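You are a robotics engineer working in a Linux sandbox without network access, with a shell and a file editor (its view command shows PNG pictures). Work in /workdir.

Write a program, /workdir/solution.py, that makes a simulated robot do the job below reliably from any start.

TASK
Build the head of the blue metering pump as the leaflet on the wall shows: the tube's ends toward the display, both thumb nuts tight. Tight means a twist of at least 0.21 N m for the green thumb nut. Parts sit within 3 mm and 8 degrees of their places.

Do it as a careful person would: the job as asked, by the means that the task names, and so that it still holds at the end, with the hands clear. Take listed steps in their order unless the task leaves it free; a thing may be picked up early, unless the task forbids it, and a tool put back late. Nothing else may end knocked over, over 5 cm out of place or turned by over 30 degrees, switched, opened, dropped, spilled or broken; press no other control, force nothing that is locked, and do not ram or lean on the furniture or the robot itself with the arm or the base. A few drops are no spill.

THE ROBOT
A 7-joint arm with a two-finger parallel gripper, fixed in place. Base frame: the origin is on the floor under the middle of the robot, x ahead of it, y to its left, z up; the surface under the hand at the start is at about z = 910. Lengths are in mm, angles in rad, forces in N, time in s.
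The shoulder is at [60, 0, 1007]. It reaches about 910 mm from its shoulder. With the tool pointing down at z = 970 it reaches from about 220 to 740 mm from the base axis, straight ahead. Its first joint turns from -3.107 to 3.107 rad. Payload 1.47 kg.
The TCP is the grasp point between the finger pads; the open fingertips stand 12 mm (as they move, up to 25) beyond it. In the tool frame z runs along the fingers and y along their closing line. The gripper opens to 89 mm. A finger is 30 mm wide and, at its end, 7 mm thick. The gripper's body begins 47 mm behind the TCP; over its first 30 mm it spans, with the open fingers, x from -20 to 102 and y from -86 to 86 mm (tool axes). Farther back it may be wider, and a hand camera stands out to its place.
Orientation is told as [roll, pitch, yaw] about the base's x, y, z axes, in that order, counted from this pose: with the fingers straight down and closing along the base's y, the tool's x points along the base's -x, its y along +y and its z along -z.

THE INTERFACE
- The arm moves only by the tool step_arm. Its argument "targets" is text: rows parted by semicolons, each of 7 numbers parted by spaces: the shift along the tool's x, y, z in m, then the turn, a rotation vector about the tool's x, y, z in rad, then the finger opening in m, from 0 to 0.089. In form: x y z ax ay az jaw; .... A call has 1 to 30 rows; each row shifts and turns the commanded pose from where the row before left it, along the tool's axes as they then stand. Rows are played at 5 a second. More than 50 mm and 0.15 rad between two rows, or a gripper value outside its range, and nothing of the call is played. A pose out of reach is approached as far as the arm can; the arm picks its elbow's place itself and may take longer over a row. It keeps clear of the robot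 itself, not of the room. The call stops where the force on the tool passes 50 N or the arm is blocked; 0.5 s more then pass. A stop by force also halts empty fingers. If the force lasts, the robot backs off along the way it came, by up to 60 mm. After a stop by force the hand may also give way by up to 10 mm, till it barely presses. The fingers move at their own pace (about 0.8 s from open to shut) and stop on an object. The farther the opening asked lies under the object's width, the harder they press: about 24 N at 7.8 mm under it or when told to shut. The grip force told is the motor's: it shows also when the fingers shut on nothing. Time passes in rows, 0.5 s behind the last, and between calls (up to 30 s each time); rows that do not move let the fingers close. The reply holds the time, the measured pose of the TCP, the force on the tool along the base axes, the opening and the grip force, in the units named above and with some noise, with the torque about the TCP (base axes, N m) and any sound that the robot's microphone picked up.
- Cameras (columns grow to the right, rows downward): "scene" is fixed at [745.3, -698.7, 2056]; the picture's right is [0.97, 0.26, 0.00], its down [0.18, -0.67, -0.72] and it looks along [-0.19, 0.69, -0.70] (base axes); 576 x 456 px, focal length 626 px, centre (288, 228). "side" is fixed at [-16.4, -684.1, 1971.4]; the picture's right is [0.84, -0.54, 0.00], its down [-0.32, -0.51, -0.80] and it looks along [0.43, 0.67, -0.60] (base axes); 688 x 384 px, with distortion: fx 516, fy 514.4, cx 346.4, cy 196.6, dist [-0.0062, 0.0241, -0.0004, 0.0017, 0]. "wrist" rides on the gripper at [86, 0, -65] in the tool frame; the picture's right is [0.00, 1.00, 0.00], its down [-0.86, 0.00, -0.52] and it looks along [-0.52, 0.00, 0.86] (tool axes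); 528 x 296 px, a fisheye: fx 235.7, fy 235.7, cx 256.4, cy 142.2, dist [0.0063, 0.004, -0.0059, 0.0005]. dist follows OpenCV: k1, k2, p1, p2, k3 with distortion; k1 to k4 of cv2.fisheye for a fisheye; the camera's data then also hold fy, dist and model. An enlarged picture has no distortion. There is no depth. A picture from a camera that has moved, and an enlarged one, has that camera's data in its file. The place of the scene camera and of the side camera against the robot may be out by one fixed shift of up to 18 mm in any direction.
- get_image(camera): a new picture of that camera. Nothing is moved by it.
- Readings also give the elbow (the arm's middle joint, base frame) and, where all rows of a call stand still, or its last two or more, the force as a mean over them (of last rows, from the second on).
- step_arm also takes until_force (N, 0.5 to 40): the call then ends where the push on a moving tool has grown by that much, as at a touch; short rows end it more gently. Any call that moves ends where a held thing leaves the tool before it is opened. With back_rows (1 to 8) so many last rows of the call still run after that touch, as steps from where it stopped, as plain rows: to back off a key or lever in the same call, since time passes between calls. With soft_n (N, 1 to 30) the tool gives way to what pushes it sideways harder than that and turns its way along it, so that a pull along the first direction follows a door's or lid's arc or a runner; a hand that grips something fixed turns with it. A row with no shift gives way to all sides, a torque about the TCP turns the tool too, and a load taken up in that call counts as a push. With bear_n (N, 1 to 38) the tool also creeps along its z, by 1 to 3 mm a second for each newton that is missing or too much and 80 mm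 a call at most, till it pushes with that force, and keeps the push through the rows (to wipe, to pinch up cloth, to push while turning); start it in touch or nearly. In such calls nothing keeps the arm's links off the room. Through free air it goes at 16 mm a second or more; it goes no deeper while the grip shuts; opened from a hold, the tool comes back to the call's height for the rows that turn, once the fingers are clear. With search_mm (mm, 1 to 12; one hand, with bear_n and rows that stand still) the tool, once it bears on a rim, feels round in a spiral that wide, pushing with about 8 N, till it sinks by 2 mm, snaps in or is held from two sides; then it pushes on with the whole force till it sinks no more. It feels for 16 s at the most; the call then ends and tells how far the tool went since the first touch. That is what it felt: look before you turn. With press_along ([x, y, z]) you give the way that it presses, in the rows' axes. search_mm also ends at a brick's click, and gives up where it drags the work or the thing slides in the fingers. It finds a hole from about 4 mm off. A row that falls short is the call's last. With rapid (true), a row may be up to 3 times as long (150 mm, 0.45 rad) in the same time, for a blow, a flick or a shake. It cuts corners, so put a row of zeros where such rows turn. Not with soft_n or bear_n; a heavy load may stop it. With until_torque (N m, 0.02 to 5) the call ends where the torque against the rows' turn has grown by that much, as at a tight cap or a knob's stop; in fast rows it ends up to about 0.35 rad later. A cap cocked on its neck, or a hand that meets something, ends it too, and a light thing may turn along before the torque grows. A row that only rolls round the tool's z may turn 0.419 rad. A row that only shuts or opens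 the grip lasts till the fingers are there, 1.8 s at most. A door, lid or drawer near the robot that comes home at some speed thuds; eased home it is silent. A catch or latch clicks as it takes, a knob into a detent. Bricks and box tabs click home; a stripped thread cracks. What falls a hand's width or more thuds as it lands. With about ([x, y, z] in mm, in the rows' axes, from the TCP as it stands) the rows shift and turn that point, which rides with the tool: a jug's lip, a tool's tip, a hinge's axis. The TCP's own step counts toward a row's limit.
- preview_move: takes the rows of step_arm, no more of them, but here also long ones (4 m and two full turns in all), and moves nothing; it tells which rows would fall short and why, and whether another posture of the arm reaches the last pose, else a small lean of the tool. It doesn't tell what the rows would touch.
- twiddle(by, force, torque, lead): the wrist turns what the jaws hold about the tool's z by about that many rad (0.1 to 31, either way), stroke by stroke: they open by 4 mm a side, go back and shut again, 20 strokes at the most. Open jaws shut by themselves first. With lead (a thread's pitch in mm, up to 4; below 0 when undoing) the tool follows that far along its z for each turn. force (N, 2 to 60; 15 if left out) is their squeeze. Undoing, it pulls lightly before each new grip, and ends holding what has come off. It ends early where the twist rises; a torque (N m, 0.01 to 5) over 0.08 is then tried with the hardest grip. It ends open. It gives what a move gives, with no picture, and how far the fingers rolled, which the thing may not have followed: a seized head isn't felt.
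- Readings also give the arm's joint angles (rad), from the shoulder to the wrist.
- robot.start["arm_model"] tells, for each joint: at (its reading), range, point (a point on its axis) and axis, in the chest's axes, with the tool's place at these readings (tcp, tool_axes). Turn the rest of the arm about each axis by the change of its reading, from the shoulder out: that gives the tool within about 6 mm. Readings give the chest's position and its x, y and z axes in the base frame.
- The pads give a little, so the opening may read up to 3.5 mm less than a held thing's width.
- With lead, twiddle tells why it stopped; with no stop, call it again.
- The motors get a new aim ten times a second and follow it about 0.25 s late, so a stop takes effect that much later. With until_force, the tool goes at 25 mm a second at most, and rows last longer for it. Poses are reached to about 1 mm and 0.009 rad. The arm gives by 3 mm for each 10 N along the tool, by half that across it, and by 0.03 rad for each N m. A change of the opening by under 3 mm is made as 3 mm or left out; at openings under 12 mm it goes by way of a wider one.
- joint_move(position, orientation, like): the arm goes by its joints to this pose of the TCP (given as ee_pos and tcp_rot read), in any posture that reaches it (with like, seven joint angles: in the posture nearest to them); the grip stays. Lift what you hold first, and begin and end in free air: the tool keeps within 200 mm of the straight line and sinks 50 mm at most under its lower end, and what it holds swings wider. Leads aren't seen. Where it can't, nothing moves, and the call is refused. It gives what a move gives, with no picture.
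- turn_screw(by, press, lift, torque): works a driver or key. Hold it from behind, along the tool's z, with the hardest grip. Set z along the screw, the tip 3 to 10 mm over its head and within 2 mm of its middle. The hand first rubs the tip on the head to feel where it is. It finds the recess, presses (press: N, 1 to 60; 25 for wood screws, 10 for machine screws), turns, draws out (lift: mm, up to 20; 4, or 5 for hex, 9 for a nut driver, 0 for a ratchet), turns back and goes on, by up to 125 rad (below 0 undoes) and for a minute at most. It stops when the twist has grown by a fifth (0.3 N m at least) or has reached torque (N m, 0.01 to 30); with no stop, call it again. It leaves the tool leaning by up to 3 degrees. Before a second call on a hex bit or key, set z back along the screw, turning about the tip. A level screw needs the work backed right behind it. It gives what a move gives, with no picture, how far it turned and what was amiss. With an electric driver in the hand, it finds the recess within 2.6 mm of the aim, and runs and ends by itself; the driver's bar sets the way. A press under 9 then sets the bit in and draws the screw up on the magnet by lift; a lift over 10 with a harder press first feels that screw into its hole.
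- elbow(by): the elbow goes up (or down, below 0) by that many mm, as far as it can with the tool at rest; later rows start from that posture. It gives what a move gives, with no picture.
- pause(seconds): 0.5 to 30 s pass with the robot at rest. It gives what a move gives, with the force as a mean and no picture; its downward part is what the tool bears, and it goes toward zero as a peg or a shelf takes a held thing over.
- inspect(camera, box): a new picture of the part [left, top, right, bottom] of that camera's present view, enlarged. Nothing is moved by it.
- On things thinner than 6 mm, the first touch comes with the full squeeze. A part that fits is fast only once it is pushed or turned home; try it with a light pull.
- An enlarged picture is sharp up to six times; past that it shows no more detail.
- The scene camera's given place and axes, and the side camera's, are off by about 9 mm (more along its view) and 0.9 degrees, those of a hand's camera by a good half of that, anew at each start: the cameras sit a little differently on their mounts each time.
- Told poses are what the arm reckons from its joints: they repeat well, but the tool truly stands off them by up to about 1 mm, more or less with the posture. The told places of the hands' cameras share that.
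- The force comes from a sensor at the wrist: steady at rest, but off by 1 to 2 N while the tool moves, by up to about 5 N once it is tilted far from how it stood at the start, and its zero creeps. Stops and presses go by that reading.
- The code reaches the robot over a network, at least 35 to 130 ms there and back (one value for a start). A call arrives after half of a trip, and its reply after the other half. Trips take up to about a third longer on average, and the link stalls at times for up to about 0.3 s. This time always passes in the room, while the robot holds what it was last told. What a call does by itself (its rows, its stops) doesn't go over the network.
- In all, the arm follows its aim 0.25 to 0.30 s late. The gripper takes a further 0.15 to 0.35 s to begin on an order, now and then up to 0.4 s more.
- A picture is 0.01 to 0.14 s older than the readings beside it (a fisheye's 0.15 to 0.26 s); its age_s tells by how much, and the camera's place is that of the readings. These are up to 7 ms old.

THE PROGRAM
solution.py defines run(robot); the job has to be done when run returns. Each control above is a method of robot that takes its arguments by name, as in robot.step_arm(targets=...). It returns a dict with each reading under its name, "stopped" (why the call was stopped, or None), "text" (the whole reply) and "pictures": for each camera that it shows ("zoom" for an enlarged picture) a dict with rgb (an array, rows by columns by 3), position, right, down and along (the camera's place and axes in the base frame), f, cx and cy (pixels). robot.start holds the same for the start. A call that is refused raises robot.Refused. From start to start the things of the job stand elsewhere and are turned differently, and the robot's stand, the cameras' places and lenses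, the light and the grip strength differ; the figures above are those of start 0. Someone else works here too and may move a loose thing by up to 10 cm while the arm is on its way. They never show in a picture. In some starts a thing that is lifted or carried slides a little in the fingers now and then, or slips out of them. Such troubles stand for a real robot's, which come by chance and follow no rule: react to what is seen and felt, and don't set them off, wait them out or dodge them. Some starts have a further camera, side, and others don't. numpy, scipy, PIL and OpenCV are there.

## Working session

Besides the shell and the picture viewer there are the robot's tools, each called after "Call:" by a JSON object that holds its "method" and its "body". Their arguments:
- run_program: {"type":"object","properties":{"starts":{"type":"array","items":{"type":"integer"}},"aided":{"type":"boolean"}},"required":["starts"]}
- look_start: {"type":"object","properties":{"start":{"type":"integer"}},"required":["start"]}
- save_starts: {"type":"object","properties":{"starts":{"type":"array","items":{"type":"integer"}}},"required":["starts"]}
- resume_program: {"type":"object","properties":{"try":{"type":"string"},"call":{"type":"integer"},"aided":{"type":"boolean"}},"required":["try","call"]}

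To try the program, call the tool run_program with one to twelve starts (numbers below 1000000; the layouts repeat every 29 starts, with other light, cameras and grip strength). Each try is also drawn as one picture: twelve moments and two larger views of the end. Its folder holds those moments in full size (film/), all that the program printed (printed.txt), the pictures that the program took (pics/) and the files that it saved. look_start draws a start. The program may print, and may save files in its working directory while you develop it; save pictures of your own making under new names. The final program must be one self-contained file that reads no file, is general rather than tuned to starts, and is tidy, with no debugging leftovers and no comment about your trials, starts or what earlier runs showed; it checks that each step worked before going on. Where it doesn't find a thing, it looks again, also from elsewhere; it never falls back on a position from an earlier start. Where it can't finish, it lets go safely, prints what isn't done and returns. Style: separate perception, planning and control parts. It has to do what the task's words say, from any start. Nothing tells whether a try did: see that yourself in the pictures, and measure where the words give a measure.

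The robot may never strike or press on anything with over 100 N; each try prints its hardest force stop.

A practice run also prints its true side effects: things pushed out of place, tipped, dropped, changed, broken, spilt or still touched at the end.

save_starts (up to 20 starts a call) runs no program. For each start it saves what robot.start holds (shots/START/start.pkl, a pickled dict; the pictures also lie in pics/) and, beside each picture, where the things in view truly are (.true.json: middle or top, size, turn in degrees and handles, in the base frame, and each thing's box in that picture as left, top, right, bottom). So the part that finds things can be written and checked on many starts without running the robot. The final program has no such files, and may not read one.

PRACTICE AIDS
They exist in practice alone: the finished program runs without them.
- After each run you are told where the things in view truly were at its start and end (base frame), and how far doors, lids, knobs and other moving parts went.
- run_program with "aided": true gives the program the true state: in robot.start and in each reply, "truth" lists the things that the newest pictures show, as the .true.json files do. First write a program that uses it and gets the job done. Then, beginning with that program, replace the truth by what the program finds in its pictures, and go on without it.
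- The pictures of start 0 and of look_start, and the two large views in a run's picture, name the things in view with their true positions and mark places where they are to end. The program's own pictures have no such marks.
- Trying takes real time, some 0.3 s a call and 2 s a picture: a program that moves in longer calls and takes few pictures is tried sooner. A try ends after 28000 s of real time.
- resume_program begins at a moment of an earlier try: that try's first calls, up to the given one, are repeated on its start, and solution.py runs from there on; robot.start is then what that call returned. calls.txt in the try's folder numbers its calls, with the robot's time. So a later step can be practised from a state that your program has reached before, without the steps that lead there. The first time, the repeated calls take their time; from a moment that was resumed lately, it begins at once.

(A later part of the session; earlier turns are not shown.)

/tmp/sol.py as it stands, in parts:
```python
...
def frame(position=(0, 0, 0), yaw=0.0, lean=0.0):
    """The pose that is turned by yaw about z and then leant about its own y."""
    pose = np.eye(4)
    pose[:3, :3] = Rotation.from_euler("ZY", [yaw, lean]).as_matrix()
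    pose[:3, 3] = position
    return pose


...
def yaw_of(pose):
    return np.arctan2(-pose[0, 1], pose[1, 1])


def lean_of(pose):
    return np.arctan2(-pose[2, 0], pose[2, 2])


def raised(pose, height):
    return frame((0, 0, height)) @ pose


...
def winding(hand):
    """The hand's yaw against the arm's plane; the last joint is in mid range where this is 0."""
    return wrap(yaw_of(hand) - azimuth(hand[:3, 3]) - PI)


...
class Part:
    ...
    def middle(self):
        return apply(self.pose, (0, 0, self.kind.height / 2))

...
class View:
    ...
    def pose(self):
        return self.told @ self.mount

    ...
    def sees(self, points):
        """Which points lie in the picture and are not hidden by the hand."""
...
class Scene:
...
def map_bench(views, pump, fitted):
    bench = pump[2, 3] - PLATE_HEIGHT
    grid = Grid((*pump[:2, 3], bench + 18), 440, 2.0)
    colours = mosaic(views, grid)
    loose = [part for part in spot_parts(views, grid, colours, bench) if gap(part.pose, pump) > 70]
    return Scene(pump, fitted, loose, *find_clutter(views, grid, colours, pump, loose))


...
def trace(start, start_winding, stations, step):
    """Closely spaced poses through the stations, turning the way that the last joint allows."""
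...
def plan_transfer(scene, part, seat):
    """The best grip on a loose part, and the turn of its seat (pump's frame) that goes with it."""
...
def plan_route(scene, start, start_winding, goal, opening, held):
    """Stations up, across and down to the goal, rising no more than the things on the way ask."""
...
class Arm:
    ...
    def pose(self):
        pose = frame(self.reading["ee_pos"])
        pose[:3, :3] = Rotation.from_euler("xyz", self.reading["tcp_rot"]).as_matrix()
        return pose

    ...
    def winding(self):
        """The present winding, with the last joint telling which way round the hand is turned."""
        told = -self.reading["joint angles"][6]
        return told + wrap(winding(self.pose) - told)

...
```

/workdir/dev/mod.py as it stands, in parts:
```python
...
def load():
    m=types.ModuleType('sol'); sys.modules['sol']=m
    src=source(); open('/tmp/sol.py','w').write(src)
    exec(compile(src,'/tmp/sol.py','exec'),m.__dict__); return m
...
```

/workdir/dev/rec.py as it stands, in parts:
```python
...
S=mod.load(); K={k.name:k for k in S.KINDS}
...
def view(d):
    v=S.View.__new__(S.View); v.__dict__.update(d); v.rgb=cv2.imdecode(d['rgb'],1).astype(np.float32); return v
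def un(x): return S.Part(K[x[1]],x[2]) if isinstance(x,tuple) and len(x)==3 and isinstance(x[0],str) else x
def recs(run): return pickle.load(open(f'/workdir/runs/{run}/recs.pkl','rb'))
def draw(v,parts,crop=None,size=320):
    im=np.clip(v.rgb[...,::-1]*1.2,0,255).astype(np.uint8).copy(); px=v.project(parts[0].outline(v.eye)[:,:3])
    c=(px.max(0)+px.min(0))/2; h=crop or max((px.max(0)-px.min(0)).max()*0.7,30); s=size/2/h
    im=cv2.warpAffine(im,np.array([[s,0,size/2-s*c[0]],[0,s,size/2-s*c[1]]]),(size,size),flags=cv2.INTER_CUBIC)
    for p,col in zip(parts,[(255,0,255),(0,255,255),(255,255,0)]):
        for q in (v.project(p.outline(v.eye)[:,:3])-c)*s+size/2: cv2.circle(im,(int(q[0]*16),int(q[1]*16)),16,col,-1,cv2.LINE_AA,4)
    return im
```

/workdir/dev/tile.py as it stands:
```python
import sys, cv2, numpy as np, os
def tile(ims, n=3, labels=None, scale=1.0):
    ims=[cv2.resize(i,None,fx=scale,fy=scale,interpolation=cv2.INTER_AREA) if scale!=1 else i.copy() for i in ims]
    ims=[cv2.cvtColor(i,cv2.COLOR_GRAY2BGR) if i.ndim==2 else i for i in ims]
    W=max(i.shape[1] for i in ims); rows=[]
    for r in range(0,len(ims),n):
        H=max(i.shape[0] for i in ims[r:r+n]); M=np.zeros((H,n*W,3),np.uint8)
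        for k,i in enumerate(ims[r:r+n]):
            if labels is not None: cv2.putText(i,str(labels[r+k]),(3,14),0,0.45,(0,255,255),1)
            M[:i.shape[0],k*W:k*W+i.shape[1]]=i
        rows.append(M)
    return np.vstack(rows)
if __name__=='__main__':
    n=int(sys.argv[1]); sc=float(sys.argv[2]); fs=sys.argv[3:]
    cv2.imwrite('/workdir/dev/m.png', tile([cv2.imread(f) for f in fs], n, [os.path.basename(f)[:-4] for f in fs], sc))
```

```bash
cd /workdir; cat src/70_job.py; cat dev/log.py dev/mod.py dev/rec.py dev/pic.py
```

```text
class Assembler:
    """Carries out the leaflet's steps, checking each one and looking afresh after a setback."""

    def __init__(self, robot):
        self.arm = Arm(robot)
        self.scene = None
        self.overview = []      # the close views of the pump from the last survey, while they hold
        self.fitted = []        # parts on the pump, in its frame
        self.tight = 0
        self.held = None        # the part in the fingers, in the hand frame
        self.origin = None      # the hand's pose when it took that part

    def build(self):
        for step in STEPS[len(self.fitted):]:
            self.persist(self.install, step)
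            if step.kind is NUT:
                self.persist(self.tighten, self.fitted[-1])
                self.tight += 1

    def persist(self, action, part):
        for _ in range(7):
            try:
                if self.scene is None:
                    self.survey()
                return action(part)
            except Setback as setback:
                print(f"{part.kind.name}: {setback}; looking again")
                self.let_go()
                self.scene = None
        raise Halt(f"gave up on the {part.kind.name}")

    # ---- moving about ----

    def go(self, *stations, **options):
        stop = self.arm.move(*stations, **options)
        if self.held and not self.holding():
            raise Setback("it slipped out of the fingers")
        if stop:
            raise Setback("the hand was stopped on its way")

    def holding(self):
        return abs(self.arm.width - self.held.kind.width) < 3.5

    def travel(self, goal):
        arm = self.arm
        opening = arm.width if self.held else max(arm.jaw, arm.width)
        self.go(*plan_route(self.scene, arm.aim, arm.winding, goal, opening, self.held), step=30.0)

    def let_go(self):
        """Puts back what is held, opens the fingers and draws the hand up."""
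        arm = self.arm
        if self.held and self.holding():
            try:
                self.travel(raised(self.origin, 30))
            except Setback:
                pass
            arm.move(self.origin, step=4.0, until_force=4)
            arm.grip(self.held.kind.width + RELEASE)
        self.held = None
        arm.move(*climb(arm.aim, BENCH_HEIGHT + 300))

    # ---- looking round ----

    def search_pump(self):
        arm = self.arm
        height = BENCH_HEIGHT + PLATE_HEIGHT
        for spot in spot_pump(arm.picture("scene"), height - 18):
            spot[2] = height
            self.go(facing_out(spot + [0, 0, 260] - 130 * outward(spot), 0.6))
            pump = find_plate(arm.close_up(spot, 200), spot, 110, self.fitted)
            if pump is not None:
                return pump
        raise Setback("the pump was not found")

    def survey(self):
        arm = self.arm
        arm.jaw = FULL_OPENING
        pump = self.search_pump()
        wide, close = [], []
        for station in survey_stations(pump[:3, 3]):
            self.go(station)
            wide.append(arm.picture())
            close.append(arm.close_up(pump[:3, 3], 110))
        for station in calibration_stations(pump[:3, 3]):
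            self.go(station)
            close.append(arm.close_up(pump[:3, 3], 100))
        arm.mount, pump = calibrate(close, pump, self.fitted)
        for view in wide + close:
            view.mount = arm.mount
        self.scene = map_bench(wide, face_the_display(close, pump), self.fitted)
        self.overview = close

    def look_at(self, part, margin):
        return self.arm.close_up(part.middle, part.kind.radius + margin)

    # ---- one part ----

    def install(self, step):
        """Brings a part to its seat, unless the last survey shows that it is there already."""
        seat = step.moved(self.fitted[0].pose) if step.kind is ROLLER else step
        seated = find_seated(self.overview, self.scene.pump, seat)
        self.overview = []
        if seated is None:
            self.insert(self.take(seat))
            view = self.look_at(seat.moved(self.scene.pump), 20)
            seated = find_seated([view], self.scene.pump, seat)
        if seated is None:
            raise Setback("it is not seen at its seat")
        self.fitted.append(seated)

    def take(self, seat):
        """Picks up a part for the seat; returns the seat, turned as suits the grip."""
        arm, scene, kind = self.arm, self.scene, seat.kind
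        parts = [part for part in scene.loose if part.kind is kind and part.upright]
        if not parts:
            raise Setback("none was found on the bench")
        part = min(parts, key=lambda each: gap(each.pose, scene.pump))
        arm.jaw = kind.width + SPREAD
        for _ in range(4):
            grip, turned = plan_transfer(scene, part, seat.pose)
            hand = part.pose @ grip
            self.travel(raised(hand, min(kind.height + 30, headroom(hand) - 3)))
            found, agreement = locate(self.look_at(part, 38), part, 30)
            if agreement < 0.55:
                raise Setback("it is no longer where it lay")
            part.pose = found.pose
            if np.abs(change_of(inverse(hand) @ part.pose @ grip) * [1, 1, 1, 60, 60, 60]).max() < 5:
                break
        else:
            raise Setback("it does not lie still")
        hand = part.pose @ grip
        self.go(raised(hand, arm.aim[2, 3] - hand[2, 3] - 4))
        self.go(hand, step=5.0, until_force=6)
        found, agreement = refine(self.look_at(part, 15), part, (1.5, 1.5, 0.4, 1e-3, 1e-3, 0.01))
        if agreement < 0.45:
            raise Setback("it is not between the fingers")
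        arm.grip(kind.width - 10)
        self.origin = arm.pose
        self.held = pinched(found.moved(inverse(arm.pose)), grip)
        scene.loose.remove(part)
        if not self.holding():
            arm.grip(kind.width + SPREAD)
            raise Setback("the fingers did not close on it")
        return Part(kind, turned)

    def line_up(self, seat):
        """Looks at the plate and at the held part; gives the hand's pose with that at its seat."""
        arm, scene = self.arm, self.scene
        view = arm.close_up(apply(scene.pump, (0, 0, 10)), 105)
        parts = [*self.fitted, self.held.moved(inverse(scene.pump) @ view.hand)]
        pump, agreement = fit(view, plate_outline(view, scene.pump, parts), scene.pump,
                              (2, 2, 0.3, 1e-3, 1e-3, 0.01))
        if agreement < 0.55:
            raise Setback("the pump is not where it was")
        scene.pump = pump
        self.held, agreement = find_in_hand(self.look_at(self.held.moved(arm.pose), 18), self.held)
        if agreement < 0.45:
            raise Setback("it is not seen in the fingers")
        return pump @ seat.pose @ inverse(self.held.pose)

    def insert(self, seat):
        """Lowers the held part onto its shaft, pin or studs, and lets go of it there."""
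        arm, kind = self.arm, self.held.kind
        entry = kind.entry - seat.pose[2, 3]
        self.travel(raised(self.scene.pump @ seat.pose @ inverse(self.held.pose), entry + 14))
        seated = self.line_up(seat)
        tips = apply(seated, [(x, 0, -finger_reach(kind.width)) for x in (-15, 15)])[:, 2].min()
        drop = max(self.scene.pump[2, 3] + kind.floor + 1.2 - tips, 0)
        for height in (7, 5, 3):
            self.go(raised(seated, entry + height))
        goal = max(drop, kind.thread - 2)
        for _ in range(4):
            left = arm.aim[2, 3] - seated[2, 3]
            heights = [*np.arange(left - 1, max(left - 9, goal), -1), *np.arange(left - 9, goal, -4), goal, goal]
            arm.follow([raised(arm.aim, height - left) for height in heights], until_force=5)
            if not self.holding():
                raise Setback("it slipped out of the fingers")
            if arm.pose[2, 3] - seated[2, 3] < max(drop, kind.thread) + 2.5:
                break
            arm.follow([arm.aim] * 2, bear_n=6, search_mm=3)
            arm.follow([arm.aim] * 4, soft_n=1.5)
            arm.aim = arm.pose
        else:
            raise Setback("it does not go on")
        arm.grip(kind.width + RELEASE)
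        self.held = None
        self.go(raised(arm.aim, entry + 18))

    def tighten(self, nut):
        arm = self.arm
        arm.jaw = NUT.width + SPREAD
        centre = apply(self.scene.pump @ nut.pose, (0, 0, NUT.thread + 4 + finger_reach(NUT.width)))
        hand = facing_out(centre, 0.0)
        self.travel(raised(hand, 35))
        self.go(hand, step=5.0, until_force=6)
        for _ in range(5):
            reply = arm.command("twiddle", by=25, lead=THREAD_PITCH, torque=TIGHTENING)
            arm.jaw = arm.width
            if reply["stopped"]:
                break
        else:
            raise Setback("it does not come tight")
        self.go(raised(arm.aim, 40))


def run(robot):
    assembler = Assembler(robot)
    try:
        assembler.build()
        print("The pump head is built.")
    except Halt as halt:
        print(f"Not finished: {halt}.")
    assembler.let_go()


# ---- development logging ----
import sys, pickle, traceback, os
np.set_printoptions(precision=2, suppress=True, linewidth=200)
def _p(T): return f"[{T[0,3]:.1f} {T[1,3]:.1f} {T[2,3]:.1f} y{np.degrees(yaw_of(T)):.0f} l{np.degrees(lean_of(T)):.0f}]"
def _c(T): return change_of(T)*[1,1,1,57.3,57.3,57.3]
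class _Proxy:
    def __init__(s, robot): s.r=robot; s.start=robot.start; s.Refused=robot.Refused; s.n=globals().get('_N0',0); s.t=0; s.truth=None; s.low=False
    def __getattr__(s, name):
        def call(**k):
            r=getattr(s.r,name)(**k); s.n+=1; s.t=r.get('time_s',s.t)
            if r.get('truth'): s.truth=r['truth']
            snd=[l for l in r['text'].split('\n') if l.startswith('heard')]
            if r.get('stopped') or snd or name=='twiddle' or 'search_mm' in k or 'soft_n' in k:
                print(f"  #{s.n} t={s.t} {name[:4]} {' '.join(f'{a}={b}' for a,b in k.items() if a not in ('targets','by','lead','torque'))} STOP={str(r.get('stopped')).split(';')[0][:70]} {snd or ''} {r.get('ee_pos')} w={r.get('width')} F={r.get('ft_force')}", *[l for l in r['text'].split('\n') if l.startswith('fingers')])
            if 'elbow' in r and r['elbow'][2]<1130 and not s.low: print('  LOW ELBOW',s.n,r['elbow'])
            if 'elbow' in r: s.low=r['elbow'][2]<1130
            return r
        return call
_R=None; _recs=[]; _states={}; _quiet=[0]; _A=None
def _pk(x): return ('part',x.kind.name,x.pose.copy()) if isinstance(x,Part) else x
def _vw(v): return dict(v.__dict__,rgb=cv2.imencode('.png',v.rgb.astype(np.uint8))[1])
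def _wrap_fn(name, show, rec=False, hush=True):
    f=globals()[name]
    def g(*a,**k):
        a0=[_pk(x) for x in a[1:]]
        _quiet[0]+=hush
        try: out=f(*a,**k)
        finally: _quiet[0]-=hush
        if _quiet[0]: return out
        m=show(out,*a,**k)
        if m: print(f"  #{_R.n} {name}: {m}")
        if m and rec: _recs.append((_R.n,name,_vw(a[0]),a0,[_pk(x) for x in out]))
        return out
    globals()[name]=g
def _snap(A):
    sc=A.scene
    return dict(mount=A.arm.mount,fitted=[_pk(p) for p in A.fitted],held=_pk(A.held),origin=A.origin,jaw=A.arm.jaw,aim=A.arm.aim,
                scene=sc and (sc.pump,[_pk(p) for p in sc.loose],sc.clutter.astype(np.int16),sc.walls.astype(np.int16)))
def _wrap_m(cls,name,say=True):
    f=getattr(cls,name)
    def g(self,*a,**k):
        global _A; _A=self
        if say: print(f"#{_R.n} t={_R.t} {name} {a[0].kind.name if a and hasattr(a[0],'kind') else ''} at {_p(self.arm.pose)}")
        _states[_R.n]=(name,[_pk(x) for x in a],_snap(self))
        return f(self,*a,**k)
    setattr(cls,name,g)
def _scene(s,views,*a):
    _recs.append((_R.n,'survey',[_vw(v) for v in views],s.pump,[_pk(p) for p in s.fitted]))
    return f"pump {_p(s.pump)} "+'; '.join(p.kind.name[:3]+_p(frame(p.middle,yaw_of(p.pose),lean_of(p.pose))) for p in s.loose)
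_wrap_fn('map_bench',_scene)
_wrap_fn('locate',lambda o,v,part,r: f"{part.kind.name} off={o[0].middle-part.middle} at {o[0].middle} agree={o[1]:.2f}",True)
_wrap_fn('find_in_hand',lambda o,v,held: f"{held.kind.name} change={o[0].middle-held.middle} {_c(o[0].pose@inverse(held.pose))[3:]} agree={o[1]:.2f}",True)
_wrap_fn('refine',lambda o,v,part,*a,**k: f"{part.kind.name} off={o[0].middle-part.middle} agree={o[1]:.2f}" if not k or not _A.overview else None,True)
_wrap_fn('calibrate',lambda o,*a: f"mount={_c(o[0])}")
_wrap_fn('find_plate',lambda o,*a: None if o is not None else 'NONE')
_wrap_fn('fit',lambda o,v,outline,guess,*a: f"plate change={o[0][:3,3]-guess[:3,3]} {np.degrees(yaw_of(o[0])-yaw_of(guess)):.2f} n={len(outline)} agree={o[1]:.2f}")
_wrap_fn('plan_transfer',lambda o,scene,part,seat: f"hand={_p(part.pose@o[0])} wind={winding(part.pose@o[0]):.2f} head={headroom(part.pose@o[0]):.0f} room={clearance(part.pose@o[0],hand_boxes(part.kind.width+SPREAD),np.vstack([scene.things(but=part),scene.walls])):.1f} seat={_p(scene.pump@o[1]@o[0])}")
def _route(o,scene,start,w,goal,opening,held):
    free=min(clearance(h,hand_boxes(opening),np.vstack([scene.things(),scene.walls])) for h in o)
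    if held: free=min(free,*[clearance(h@held.pose,held.kind.boxes,scene.things()) for h in o[:-1]])
    if free<8 or max(T[2,3] for T in o[3:] or o)>1130: return f"top={max(T[2,3] for T in o):.0f} room={free:.1f}"
_wrap_fn('plan_route',_route)
for _n in ('survey','install','insert','tighten','let_go'): _wrap_m(Assembler,_n)
_run=run
def run(robot):
    global _R
    out=sys.stdout; sys.stdout=open('log.txt','w',buffering=1); _R=_Proxy(robot)
    try: _run(_R)
    except Exception: traceback.print_exc(file=sys.stdout); print('CRASH')
    pickle.dump(_recs,open('recs.pkl','wb')); pickle.dump(_states,open('states.pkl','wb'))
    sys.stdout=out
    print(' | '.join(l.strip().replace('; looking again','')[:60] for l in open('log.txt') if not l.startswith((' ','#')))[-500:])
import glob,sys,types
def source(extra=()):
    return ''.join(open(f).read() for f in sorted(glob.glob('/workdir/src/[0-9]*.py'))+list(extra))
def load():
    m=types.ModuleType('sol'); sys.modules['sol']=m
    src=source(); open('/tmp/sol.py','w').write(src)
    exec(compile(src,'/tmp/sol.py','exec'),m.__dict__); return m
if __name__=='__main__':
    open('/workdir/solution.py','w').write(source(sys.argv[1:]).rstrip()+'\n')
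import mod,pickle,numpy as np,cv2,glob,sys,time
from tile import tile
S=mod.load(); K={k.name:k for k in S.KINDS}
np.set_printoptions(precision=2,suppress=True,linewidth=200)
def view(d):
    v=S.View.__new__(S.View); v.__dict__.update(d); v.rgb=cv2.imdecode(d['rgb'],1).astype(np.float32); return v
def un(x): return S.Part(K[x[1]],x[2]) if isinstance(x,tuple) and len(x)==3 and isinstance(x[0],str) else x
def recs(run): return pickle.load(open(f'/workdir/runs/{run}/recs.pkl','rb'))
def draw(v,parts,crop=None,size=320):
    im=np.clip(v.rgb[...,::-1]*1.2,0,255).astype(np.uint8).copy(); px=v.project(parts[0].outline(v.eye)[:,:3])
    c=(px.max(0)+px.min(0))/2; h=crop or max((px.max(0)-px.min(0)).max()*0.7,30); s=size/2/h
    im=cv2.warpAffine(im,np.array([[s,0,size/2-s*c[0]],[0,s,size/2-s*c[1]]]),(size,size),flags=cv2.INTER_CUBIC)
    for p,col in zip(parts,[(255,0,255),(0,255,255),(255,255,0)]):
        for q in (v.project(p.outline(v.eye)[:,:3])-c)*s+size/2: cv2.circle(im,(int(q[0]*16),int(q[1]*16)),16,col,-1,cv2.LINE_AA,4)
    return im
import glob,sys,cv2,json
from tile import tile
def pic_of(run,call):
    calls=[l.split() for l in open(f'/workdir/runs/{run}/calls.txt')]
    fs=sorted((f for f in glob.glob(f'/workdir/runs/{run}/pics/*.png') if not f.split('/')[-1].startswith('000')),key=lambda f:int(f.split('/')[-1].split('_')[0]))
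    idx=[int(c[0]) for c in calls if c[3] in ('inspect','get_image')]
    return fs[idx.index(call)]
if __name__=='__main__':
    n,sc=int(sys.argv[1]),float(sys.argv[2]); ims=[];lab=[]
    for a in sys.argv[3:]:
        run,cs=a.split(':')
        for c in cs.split(','): ims.append(cv2.imread(pic_of(run,int(c)))); lab.append(f'{run} #{c}')
    cv2.imwrite('/workdir/dev/m.png',tile(ims,n,lab,sc)); print(ims[0].shape)
```

```bash
cd /workdir; ls runs | tail -30; ls runs/023_start12 runs/023_start12/film; sed -n '/#1[01][0-9] /,$p' runs/023_start12/log.txt | cut -c1-230 | head -60; sed -n 125,135p runs/023_start12/calls.txt | cut -c1-300
```

```text
016_start0
017_start0
018_start0
019_start14
019_start2
020_start0
020_start1
020_start12
020_start14
020_start2
020_start5
020_start7
020_start9
021_start0
022_start1
022_start2
022_start3
022_start4
023_start1
023_start10
023_start11
023_start12
023_start2
023_start3
023_start4
023_start5
023_start6
023_start7
023_start8
023_start9
runs/023_start12:
calls.txt
film
film.png
log.txt
pics
printed.txt
recs.pkl
solution.py
states.pkl

runs/023_start12/film:
00_0s.png
01_19s.png
02_62s.png
03_85s.png
04_111s.png
05_141s.png
06_179s.png
07_239s.png
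08_304s.png
09_368s.png
10_447s.png
11_512s.png
125 178.8 s step_arm
126 178.9 s inspect
127 183.1 s step_arm
128 183.2 s inspect
129 187.5 s step_arm
130 187.6 s inspect
131 208.4 s step_arm
132 210.8 s step_arm
133 211.0 s get_image
134 213.7 s step_arm
135 213.8 s inspect
```

View /workdir/start0/pics/000_scene.png

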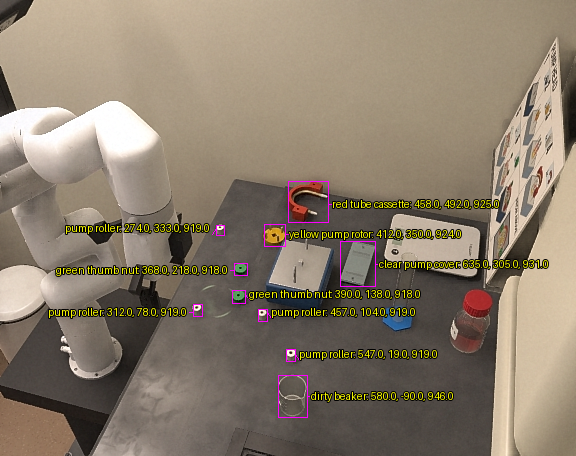

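```bash
cd /workdir; grep -n "" runs/023_start12/log.txt | cut -c1-260 | sed -n 25,75p
```

```text
25:  #78 fit: plate change=[-0.02  0.02  0.1 ] -0.03 n=122 agree=0.99
26:  #79 find_in_hand: roller change=[-0.05 -0.11  0.12] [ 0.   -0.08  0.  ] agree=0.76
27:  #86 refine: roller off=[-0.11  0.27  0.16] agree=0.87
28:#86 t=135.2 install roller at [514.5 141.2 1069.0 y-90 l-0]
29:  #86 plan_transfer: hand=[359.2 53.3 943.1 y150 l0] wind=-0.70 head=417 room=15.0 seat=[492.9 119.5 1021.8 y-120 l-0]
30:  #88 locate: roller off=[1.04 0.06 0.15] at [360.2   53.39 918.95] agree=0.94
31:  #91 refine: roller off=[ 0.   -0.14  0.14] agree=0.84
32:#92 t=146.8 insert roller at [360.5 53.6 942.3 y151 l0]
33:  #93 t=149.2 step  STOP=stopped in row 9: the held thing left the tool  [421.5, 83.1, 1023.1] w=8.4 F=[-0.2, -0.1, 0.4]
34:roller: it slipped out of the fingers; looking again
35:#93 t=149.2 let_go  at [421.5 83.1 1023.1 y-169 l-0]
36:#94 t=151.5 survey  at [421.3 82.6 1210.3 y-169 l-0]
37:  #130 calibrate: mount=[-3.17 -0.09  2.28 -0.19 -0.22 -0.39]
38:  #130 map_bench: pump [514.6 119.4 978.3 y-0 l-0] rol[423.6 74.7 919.8 y2 l90]; rol[506.3 -60.8 919.4 y-0 l-0]; cas[492.5 364.9 925.3 y77 l0]; cov[611.4 307.8 931.7 y-82 l0]; thu[692.1 170.3 918.3 y-0 l-0]; thu[652.8 63.7 918.4 y0 l-0]
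39:#130 t=187.5 install roller at [490.2 112.5 1123.7 y-56 l-0]
40:  #130 plan_transfer: hand=[506.3 -60.8 943.7 y180 l0] wind=0.14 head=338 room=15.0 seat=[492.6 119.4 1021.6 y-120 l0]
41:  #131 t=208.4 step  STOP=stopped in row 25: the force on the tool passed its limit at 50 N (the  [507.6, -55.0, 1002.9] w=44.5 F=[0.0, 0.1, 0.4]
42:roller: the hand was stopped on its way; looking again
43:#131 t=208.4 let_go  at [507.6 -55.0 1002.9 y-180 l0]
44:#132 t=210.8 survey  at [506.9 -54.9 1209.2 y-180 l0]
45:  #168 calibrate: mount=[-3.18 -0.82  2.78 -0.33 -0.2  -0.4 ]
46:  #168 map_bench: pump [552.7 -29.8 978.1 y-73 l-0] rol[423.3 76.0 919.6 y87 l90]; rol[476.5 -80.4 919.1 y0 l-0]; cas[492.6 364.6 925.0 y77 l0]; cov[611.1 307.2 931.5 y-82 l0]; thu[691.8 169.8 918.1 y0 l-0]; thu[652.4 63.7 918.1 y-0 l-0]
47:#168 t=247.2 install roller at [527.8 -28.1 1125.7 y-75 l0]
48:  #168 plan_transfer: hand=[472.8 -81.4 944.1 y-165 l9] wind=0.46 head=390 room=-2.3 seat=[542.5 -8.9 1022.1 y-178 l9]
49:  #168 plan_route: top=1125 room=3.4
50:  #170 locate: roller off=[  1.66 -18.67  -0.01] at [478.16 -99.08 919.07] agree=0.21
51:roller: it is no longer where it lay; looking again
52:#170 t=269.6 let_go  at [472.7 -79.3 997.5 y-165 l9]
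53:#171 t=272.3 survey  at [473.4 -80.3 1208.0 y-165 l9]
54:  #207 calibrate: mount=[-3.27 -0.83  2.66 -0.32 -0.17 -0.35]
55:  #207 map_bench: pump [552.5 -29.9 978.1 y-73 l0] rol[423.9 75.4 919.6 y88 l90]; rol[476.5 -80.8 919.1 y0 l-0]; cas[492.9 364.2 925.1 y77 l0]; cov[611.1 306.9 931.5 y-82 l0]; thu[691.8 169.4 918.1 y0 l-0]; thu[652.4 63.1 918.1 y-0 l-0]
56:#207 t=308.8 install roller at [527.3 -28.2 1124.7 y-75 l0]
57:  #207 plan_transfer: hand=[472.9 -81.8 944.2 y-165 l9] wind=0.46 head=390 room=-2.3 seat=[542.3 -9.0 1022.2 y-178 l9]
58:  #207 plan_route: top=1124 room=3.4
59:  #208 t=329.2 step  STOP=stopped in row 20: the force on the tool passed its limit at 50 N (the  [472.7, -82.6, 997.9] w=31.2 F=[-0.4, -0.3, 0.1]
60:roller: the hand was stopped on its way; looking again
61:#208 t=329.2 let_go  at [472.7 -82.6 997.9 y-165 l8]
62:#209 t=331.6 survey  at [472.8 -82.8 1210.3 y-165 l8]
63:  #245 calibrate: mount=[-3.52 -0.92  2.52 -0.37 -0.14 -0.37]
64:  #245 map_bench: pump [552.4 -29.9 978.2 y-73 l0] rol[423.2 75.8 919.7 y88 l90]; rol[476.6 -80.4 919.2 y0 l-0]; cas[492.3 364.6 925.1 y77 l0]; cov[610.7 307.3 931.6 y-82 l0]; thu[691.7 169.8 918.2 y-0 l-0]; thu[652.0 63.6 918.2 y0 l-0]
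65:#245 t=368.2 install roller at [526.7 -28.4 1123.9 y-74 l0]
66:  #245 plan_transfer: hand=[472.9 -81.4 944.2 y-165 l9] wind=0.46 head=390 room=-2.3 seat=[542.2 -9.0 1022.2 y-178 l9]
67:  #245 plan_route: top=1124 room=3.5
68:  #246 t=388.9 step  STOP=stopped in row 20: the force on the tool passed its limit at 50 N (the  [471.7, -81.0, 997.7] w=30.4 F=[-0.8, 0.4, 1.4]
69:roller: the hand was stopped on its way; looking again
70:#246 t=388.9 let_go  at [471.7 -81.0 997.7 y-165 l8]
71:#247 t=391.3 survey  at [471.5 -80.4 1209.6 y-165 l8]
72:  #283 calibrate: mount=[-3.52 -1.39  2.74 -0.43 -0.14 -0.34]
73:  #283 map_bench: pump [552.4 -30.0 977.9 y-73 l-0] rol[423.4 73.2 919.4 y88 l90]; rol[476.5 -80.5 918.9 y0 l-0]; cas[492.8 364.5 924.9 y77 l0]; cov[611.0 307.0 931.2 y-82 l0]; thu[691.5 169.6 917.9 y-0 l-0]; thu[652.2 63.3 917.9 y0 l0]
74:#283 t=427.7 install roller at [527.2 -28.0 1124.3 y-74 l0]
75:  #283 plan_transfer: hand=[472.9 -81.4 943.9 y-165 l9] wind=0.46 head=390 room=-2.2 seat=[542.3 -9.0 1021.9 y-178 l9]
```

View /workdir/runs/023_start12/film.png

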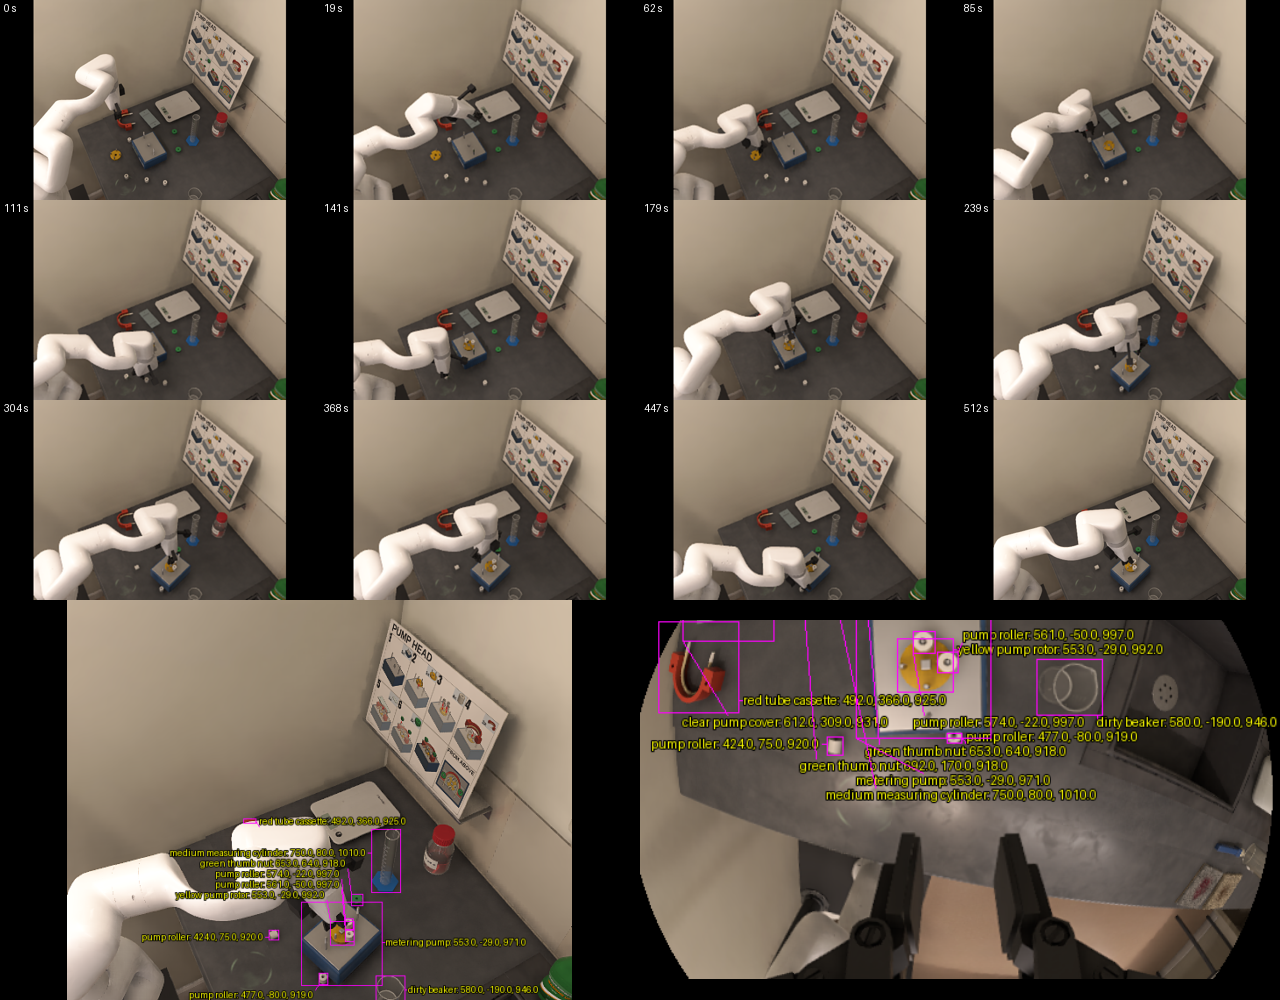

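```bash
cd /workdir/dev; cat > t12.py <<'E'
from rec import *
st=pickle.load(open('/workdir/runs/023_start12/states.pkl','rb'))
name,a,s=st[130]
pump,loose,cl,wa=s['scene']
sc=S.Scene(pump,[un(p) for p in s['fitted']],[un(p) for p in loose],cl.astype(float),wa.astype(float))
part=[p for p in sc.loose if p.kind is S.ROLLER and p.upright][0]
grip,turned=S.plan_transfer(sc,part,S.frame((0,22,10)))
hand=part.pose@grip; goal=S.raised(hand,48)
def P(T): return f"[{T[0,3]:.1f} {T[1,3]:.1f} {T[2,3]:.1f} y{np.degrees(S.yaw_of(T)):.0f} l{np.degrees(S.lean_of(T)):.0f}]"
print(P(s['aim']),P(goal))
r=S.plan_route(sc,s['aim'],S.winding(s['aim']),goal,89,None)
for h in r: print(P(h), S.winding(h))
print(len(S.trace(s['aim'],S.winding(s['aim']),r,30)))
for h in S.trace(s['aim'],S.winding(s['aim']),r,30): print('   ',P(h))
E
python3 t12.py; grep -n "^131\|^130\|^129" ../runs/023_start12/calls.txt
```

```text
[489.8 112.7 1123.7 y-56 l0] [506.3 -60.8 991.7 y180 l0]
[489.8 112.7 1123.7 y-56 l0] 1.9024898112648714
[490.7 103.1 1040.3 y-63 l0] 1.804126408099667
[491.6 93.5 1040.3 y-70 l0] 1.705895192399793
[492.6 83.8 1040.3 y-77 l0] 1.6077767356980939
[493.5 74.2 1040.3 y-84 l0] 1.50975097824921
[494.4 64.5 1020.3 y-91 l0] 1.4117973339092202
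[495.3 54.9 1020.3 y-98 l0] 1.3138948023763257
[496.2 45.3 1020.3 y-104 l0] 1.2160220873194092
[497.1 35.6 1020.3 y-111 l0] 1.1181577187667386
[498.1 26.0 1020.3 y-118 l0] 1.0202801780134774
[499.0 16.3 1020.3 y-125 l0] 0.9223680232387403
[499.9 6.7 1020.3 y-132 l0] 0.8244000140037571
[500.8 -2.9 1020.3 y-139 l0] 0.726355232832943
[501.7 -12.6 1020.3 y-146 l0] 0.6282132021582001
[502.6 -22.2 1020.3 y-153 l0] 0.5299539950300503
[503.6 -31.9 1020.3 y-159 l0] 0.43155833816207245
[504.5 -41.5 1020.3 y-166 l0] 0.3330077060709087
[505.4 -51.1 1020.3 y-173 l0] 0.23428440529474592
[506.3 -60.8 1020.3 y180 l0] 0.1353716479103575
[506.3 -60.8 991.7 y180 l0] 0.13537164791035705
22
    [489.8 112.7 1123.7 y-56 l0]
    [490.1 109.5 1095.9 y-59 l0]
    [490.4 106.3 1068.1 y-61 l0]
    [490.7 103.1 1040.3 y-63 l0]
    [491.6 93.5 1040.3 y-70 l0]
    [492.6 83.8 1040.3 y-77 l0]
    [493.5 74.2 1040.3 y-84 l0]
    [494.4 64.5 1020.3 y-91 l0]
    [495.3 54.9 1020.3 y-98 l0]
    [496.2 45.3 1020.3 y-104 l0]
    [497.1 35.6 1020.3 y-111 l0]
    [498.1 26.0 1020.3 y-118 l0]
    [499.0 16.3 1020.3 y-125 l0]
    [499.9 6.7 1020.3 y-132 l0]
    [500.8 -2.9 1020.3 y-139 l0]
    [501.7 -12.6 1020.3 y-146 l0]
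    [502.6 -22.2 1020.3 y-153 l0]
    [503.6 -31.9 1020.3 y-159 l0]
    [504.5 -41.5 1020.3 y-166 l0]
    [505.4 -51.1 1020.3 y-173 l0]
    [506.3 -60.8 1020.3 y180 l0]
    [506.3 -60.8 991.7 y180 l0]
129:129 187.5 s step_arm
130:130 187.6 s inspect
131:131 208.4 s step_arm
```

```bash
cd /workdir; grep -h -B3 -A6 "slipped" runs/023_start4/log.txt | cut -c1-250; grep -n "thumb nut" runs/023_start{1,4,6}/log.txt | grep "locate\|refine\|find_in" | cut -c1-170 | head -50
```

```text
runs/023_start1/log.txt:62:  #152 locate: thumb nut off=[-0.2  -1.42 -0.05] at [401.75 559.22 917.51] agree=0.55
runs/023_start1/log.txt:70:  #191 locate: thumb nut off=[ 0.06 -1.88  0.01] at [401.6  558.81 917.11] agree=0.55
runs/023_start1/log.txt:78:  #230 locate: thumb nut off=[ 0.31 -2.25 -0.06] at [401.52 558.99 917.26] agree=0.52
runs/023_start1/log.txt:86:  #269 locate: thumb nut off=[ 0.44 -1.11  0.01] at [401.99 559.29 917.53] agree=0.59
runs/023_start1/log.txt:87:  #272 refine: thumb nut off=[ 0.    0.38 -0.06] agree=0.52
runs/023_start1/log.txt:90:  #276 find_in_hand: thumb nut change=[ 0.27 -0.28  0.01] [-0.   -0.16 -0.  ] agree=0.55
runs/023_start1/log.txt:106:  #330 locate: thumb nut off=[0.31 0.18 0.05] at [470.19 195.72 917.82] agree=0.54
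runs/023_start1/log.txt:114:  #369 locate: thumb nut off=[-0.18 -0.17  0.03] at [469.89 195.42 918.05] agree=0.54
runs/023_start1/log.txt:122:  #408 locate: thumb nut off=[ 0.27 -0.01  0.04] at [469.9  195.66 918.15] agree=0.54
runs/023_start1/log.txt:130:  #447 locate: thumb nut off=[ 1.61 -0.08  0.02] at [470.17 195.72 917.26] agree=0.55
runs/023_start1/log.txt:138:  #486 locate: thumb nut off=[ 0.15 -0.49  0.03] at [469.94 195.35 917.94] agree=0.57
runs/023_start1/log.txt:139:  #489 refine: thumb nut off=[-0.07 -0.04 -0.01] agree=0.61
runs/023_start1/log.txt:142:  #493 find_in_hand: thumb nut change=[ 0.05 -0.52 -0.  ] [-0.02 -0.13 -0.  ] agree=0.63
runs/023_start1/log.txt:143:  #500 refine: thumb nut off=[ 0.1   0.08 -0.05] agree=0.54
runs/023_start4/log.txt:62:  #155 locate: thumb nut off=[-0.25 -0.22 -0.08] at [584.33 266.25 916.53] agree=0.57
runs/023_start4/log.txt:63:  #158 refine: thumb nut off=[ 0.2  -0.03 -0.07] agree=0.40
runs/023_start4/log.txt:71:  #197 locate: thumb nut off=[-0.02 -0.85 -0.11] at [584.49 265.99 916.92] agree=0.60
runs/023_start4/log.txt:72:  #200 refine: thumb nut off=[-0.51  0.15  0.03] agree=0.45
runs/023_start4/log.txt:75:  #204 find_in_hand: thumb nut change=[-0.61 -0.06 -0.02] [-0.   -0.16 -0.  ] agree=0.57
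runs/023_start4/log.txt:77:  #211 refine: thumb nut off=[ 0.17  0.23 -0.15] agree=0.60
runs/023_start4/log.txt:84:  #219 locate: thumb nut off=[ 0.08 -0.73 -0.01] at [364.2  -50.11 916.98] agree=0.49
runs/023_start4/log.txt:92:  #258 locate: thumb nut off=[-0.46 -0.22  0.03] at [363.81 -50.27 917.29] agree=0.59
runs/023_start4/log.txt:93:  #261 refine: thumb nut off=[ 0.   -0.26 -0.04] agree=0.61
runs/023_start4/log.txt:96:  #265 find_in_hand: thumb nut change=[-0.09  0.44  0.12] [ 0.02 -0.22  0.  ] agree=0.59
runs/023_start4/log.txt:98:  #272 refine: thumb nut off=[-0.15  0.22 -0.06] agree=0.62
runs/023_start6/log.txt:65:  #157 locate: thumb nut off=[-0.2  -0.5   0.08] at [418.87  98.   917.54] agree=0.68
runs/023_start6/log.txt:66:  #160 refine: thumb nut off=[-0.28  0.04  0.04] agree=0.51
runs/023_start6/log.txt:69:  #164 find_in_hand: thumb nut change=[ 3.58 -0.08 -1.39] [ -0.01 -14.19  -0.03] agree=0.75
runs/023_start6/log.txt:76:  #177 refine: thumb nut off=[-0.24  0.14  0.01] agree=0.10
runs/023_start6/log.txt:84:  #216 locate: thumb nut off=[-0.45 -0.05  0.  ] at [635.99  38.97 917.66] agree=0.60
runs/023_start6/log.txt:85:  #219 refine: thumb nut off=[-0.03 -0.17 -0.01] agree=0.46
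runs/023_start6/log.txt:88:  #223 find_in_hand: thumb nut change=[-0.24 -0.33 -0.1 ] [-0.01 -0.02 -0.  ] agree=0.59
runs/023_start6/log.txt:92:  #233 refine: thumb nut off=[-0.04  0.21  0.11] agree=0.43
```

```bash
cd /workdir; grep -v "^  #.*\(fit:\|plan_\)" runs/023_start4/log.txt | cut -c1-260 | sed -n 1,200p | grep -n "STOP\|;\|map_b" | head -30; cd dev; python3 pic.py 3 0.8 023_start4:155,158,204,219 023_start6:157,160
```

```text
3:  #37 map_bench: pump [465.6 219.7 976.6 y-0 l-0] rot[308.1 296.4 922.5 y26 l-0]; rol[288.5 380.2 917.5 y0 l0]; rol[366.0 165.4 917.6 y-0 l0]; rol[379.0 100.5 917.6 y-0 l-0]; rol[494.9 -10.1 917.6 y-0 l-0]; cas[398.7 442.0 923.6 y94 l-0]; cov[570.6 410.2 929.8
49:thumb nut: it is not between the fingers; looking again
53:  #195 map_bench: pump [465.6 219.8 977.0 y0 l-0] thu[584.5 266.8 917.0 y-0 l-0]; thu[364.1 -49.4 917.0 y-0 l0]
59:  #208 t=330.1 step until_force=5 STOP=stopped in row 12: the force on the tool changed by as much as was ask  [465.8, 167.1, 1047.4] w=27.3 F=[0.5, 0.3, 0.4]
62:  #214 t=400.1 twid  STOP=None  [465.5, 166.3, 1047.5] w=42.0 F=[0.1, -0.2, 0.0] fingers rolled: 18.5
63:  #215 t=462.6 twid  STOP=None  [466.0, 167.3, 1045.5] w=41.7 F=[0.0, -0.4, 0.0] fingers rolled: 15.708
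64:  #216 t=507.8 twid  STOP=the twist at the wrist rose to the torque asked for  [465.9, 167.1, 1045.0] w=41.7 F=[0.3, -0.3, -0.1] fingers rolled: 3.613
67:thumb nut: it is no longer where it lay; looking again
71:  #256 map_bench: pump [465.5 219.6 977.3 y-0 l-0] thu[364.3 -50.0 917.3 y0 l0]
77:  #269 t=591.2 step until_force=5 STOP=stopped in row 12: the force on the tool changed by as much as was ask  [465.6, 273.1, 1047.8] w=27.6 F=[0.2, 0.4, 0.4]
80:  #275 t=661.5 twid  STOP=None  [465.9, 273.1, 1046.5] w=41.1 F=[0.2, -0.3, 0.2] fingers rolled: 18.326
81:  #276 t=725.0 twid  STOP=None  [465.8, 273.1, 1044.7] w=41.1 F=[0.1, 0.0, 0.1] fingers rolled: 15.708
82:  #277 t=759.6 twid  STOP=the twist at the wrist rose to the torque asked for  [465.9, 273.2, 1044.3] w=41.1 F=[0.1, -0.3, -0.2] fingers rolled: 3.613
(528, 528, 3)
```

View /workdir/dev/m.png

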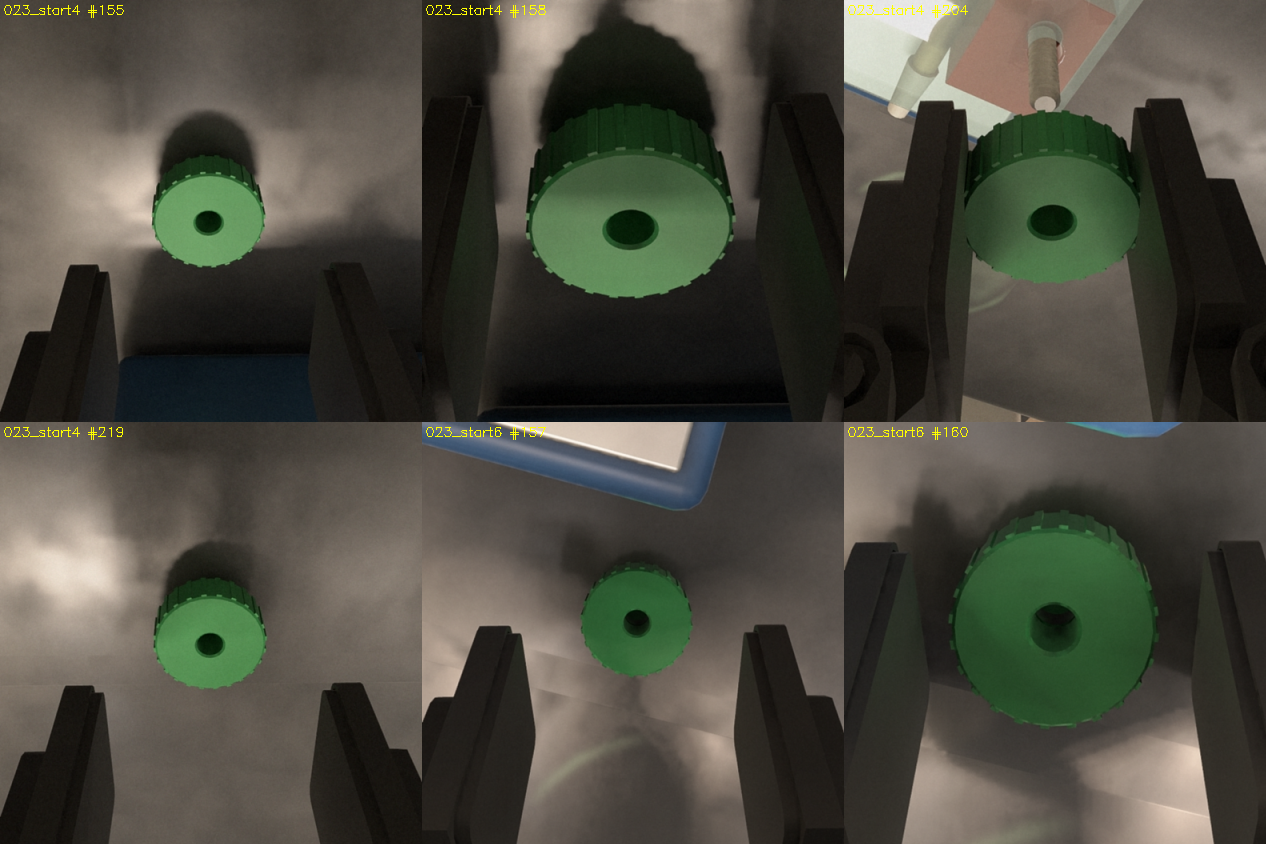

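```bash
cd /workdir; grep "map_b\|STOP=stopped in row.*left" runs/022_start4/log.txt runs/023_start6/log.txt | cut -c1-420; cd dev; cat > t13.py <<'E'
from rec import *
ims=[];lab=[]
for run in ('023_start6','022_start4'):
    R=[r for r in recs(run) if r[1]=='survey']
    r=R[-1]; vs=[view(d) for d in r[2]]
    sc=S.map_bench(vs,r[3],[])
    for p in sc.loose:
        print(run,p.kind.name,p.middle,p.upright)
        if not p.upright:
            for v in vs: 
                if v.sees(p.middle[None])[0]: ims.append(draw(v,[p],size=200)); 
cv2.imwrite('m.png',tile(ims,6,['']*len(ims),1))
E
python3 t13.py
```

```text
runs/022_start4/log.txt:  #58 t=87.9 step_arm {} STOP=stopped in row 8: the held thing left the tool; the commanded pose is now the measured one ['heard: thud'] pos=[399.0, 177.1, 1081.8] w=9.6 F=[-0.9, -0.6, -0.1] []
runs/022_start4/log.txt:  #501 t=931.1 step_arm {} STOP=stopped in row 16: the held thing left the tool; the commanded pose is now the measured one ['heard: thud'] pos=[456.4, 148.7, 1082.0] w=18.0 F=[0.4, 0.1, 0.2] []
runs/023_start6/log.txt:  #38 map_bench: pump [514.5 169.7 977.5 y-0 l-0] rot[294.7 271.8 923.4 y-8 l-0]; rol[375.6 247.3 918.5 y-0 l-0]; rol[352.4 205.1 918.5 y0 l-0]; rol[330.6 84.9 918.5 y0 l0]; rol[463.7 9.8 918.5 y0 l0]; cas[492.3 395.3 924.6 y-114 l0]; cov[640.5 263.5 930.4 y88 l0]; thu[419.1 98.5 917.5 y-0 l-0]; thu[636.5 39.0 917.5 y-0 l-0]
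runs/023_start6/log.txt:  #214 map_bench: pump [514.4 169.6 977.6 y-0 l-0] thu[636.4 39.0 917.7 y0 l0]
runs/023_start6/log.txt:  #270 map_bench: pump [514.5 169.7 977.7 y-0 l-0] 
runs/023_start6/log.txt:  #313 map_bench: pump [514.5 169.7 977.0 y-0 l-0] 
runs/023_start6/log.txt:  #350 map_bench: pump [514.5 169.7 977.8 y-0 l-0] 
runs/023_start6/log.txt:  #387 map_bench: pump [514.5 169.6 977.5 y-0 l-0] 
runs/023_start6/log.txt:  #424 map_bench: pump [514.5 169.6 977.1 y-0 l-0] 
runs/023_start6/log.txt:  #461 map_bench: pump [514.5 169.7 977.5 y-0 l-0] 
runs/023_start6/log.txt:  #498 map_bench: pump [514.5 169.6 977.7 y-0 l-0] Traceback (most recent call last):
  File "/workdir/dev/t13.py", line 4, in <module>
    R=[r for r in recs(run) if r[1]=='survey']
                  ~~~~^^^^^
  File "/workdir/dev/rec.py", line 8, in recs
    def recs(run): return pickle.load(open(f'/workdir/runs/{run}/recs.pkl','rb'))
                                      ~~~~^^^^^^^^^^^^^^^^^^^^^^^^^^^^^^^^^^^^^^
FileNotFoundError: [Errno 2] No such file or directory: '/workdir/runs/022_start4/recs.pkl'
```

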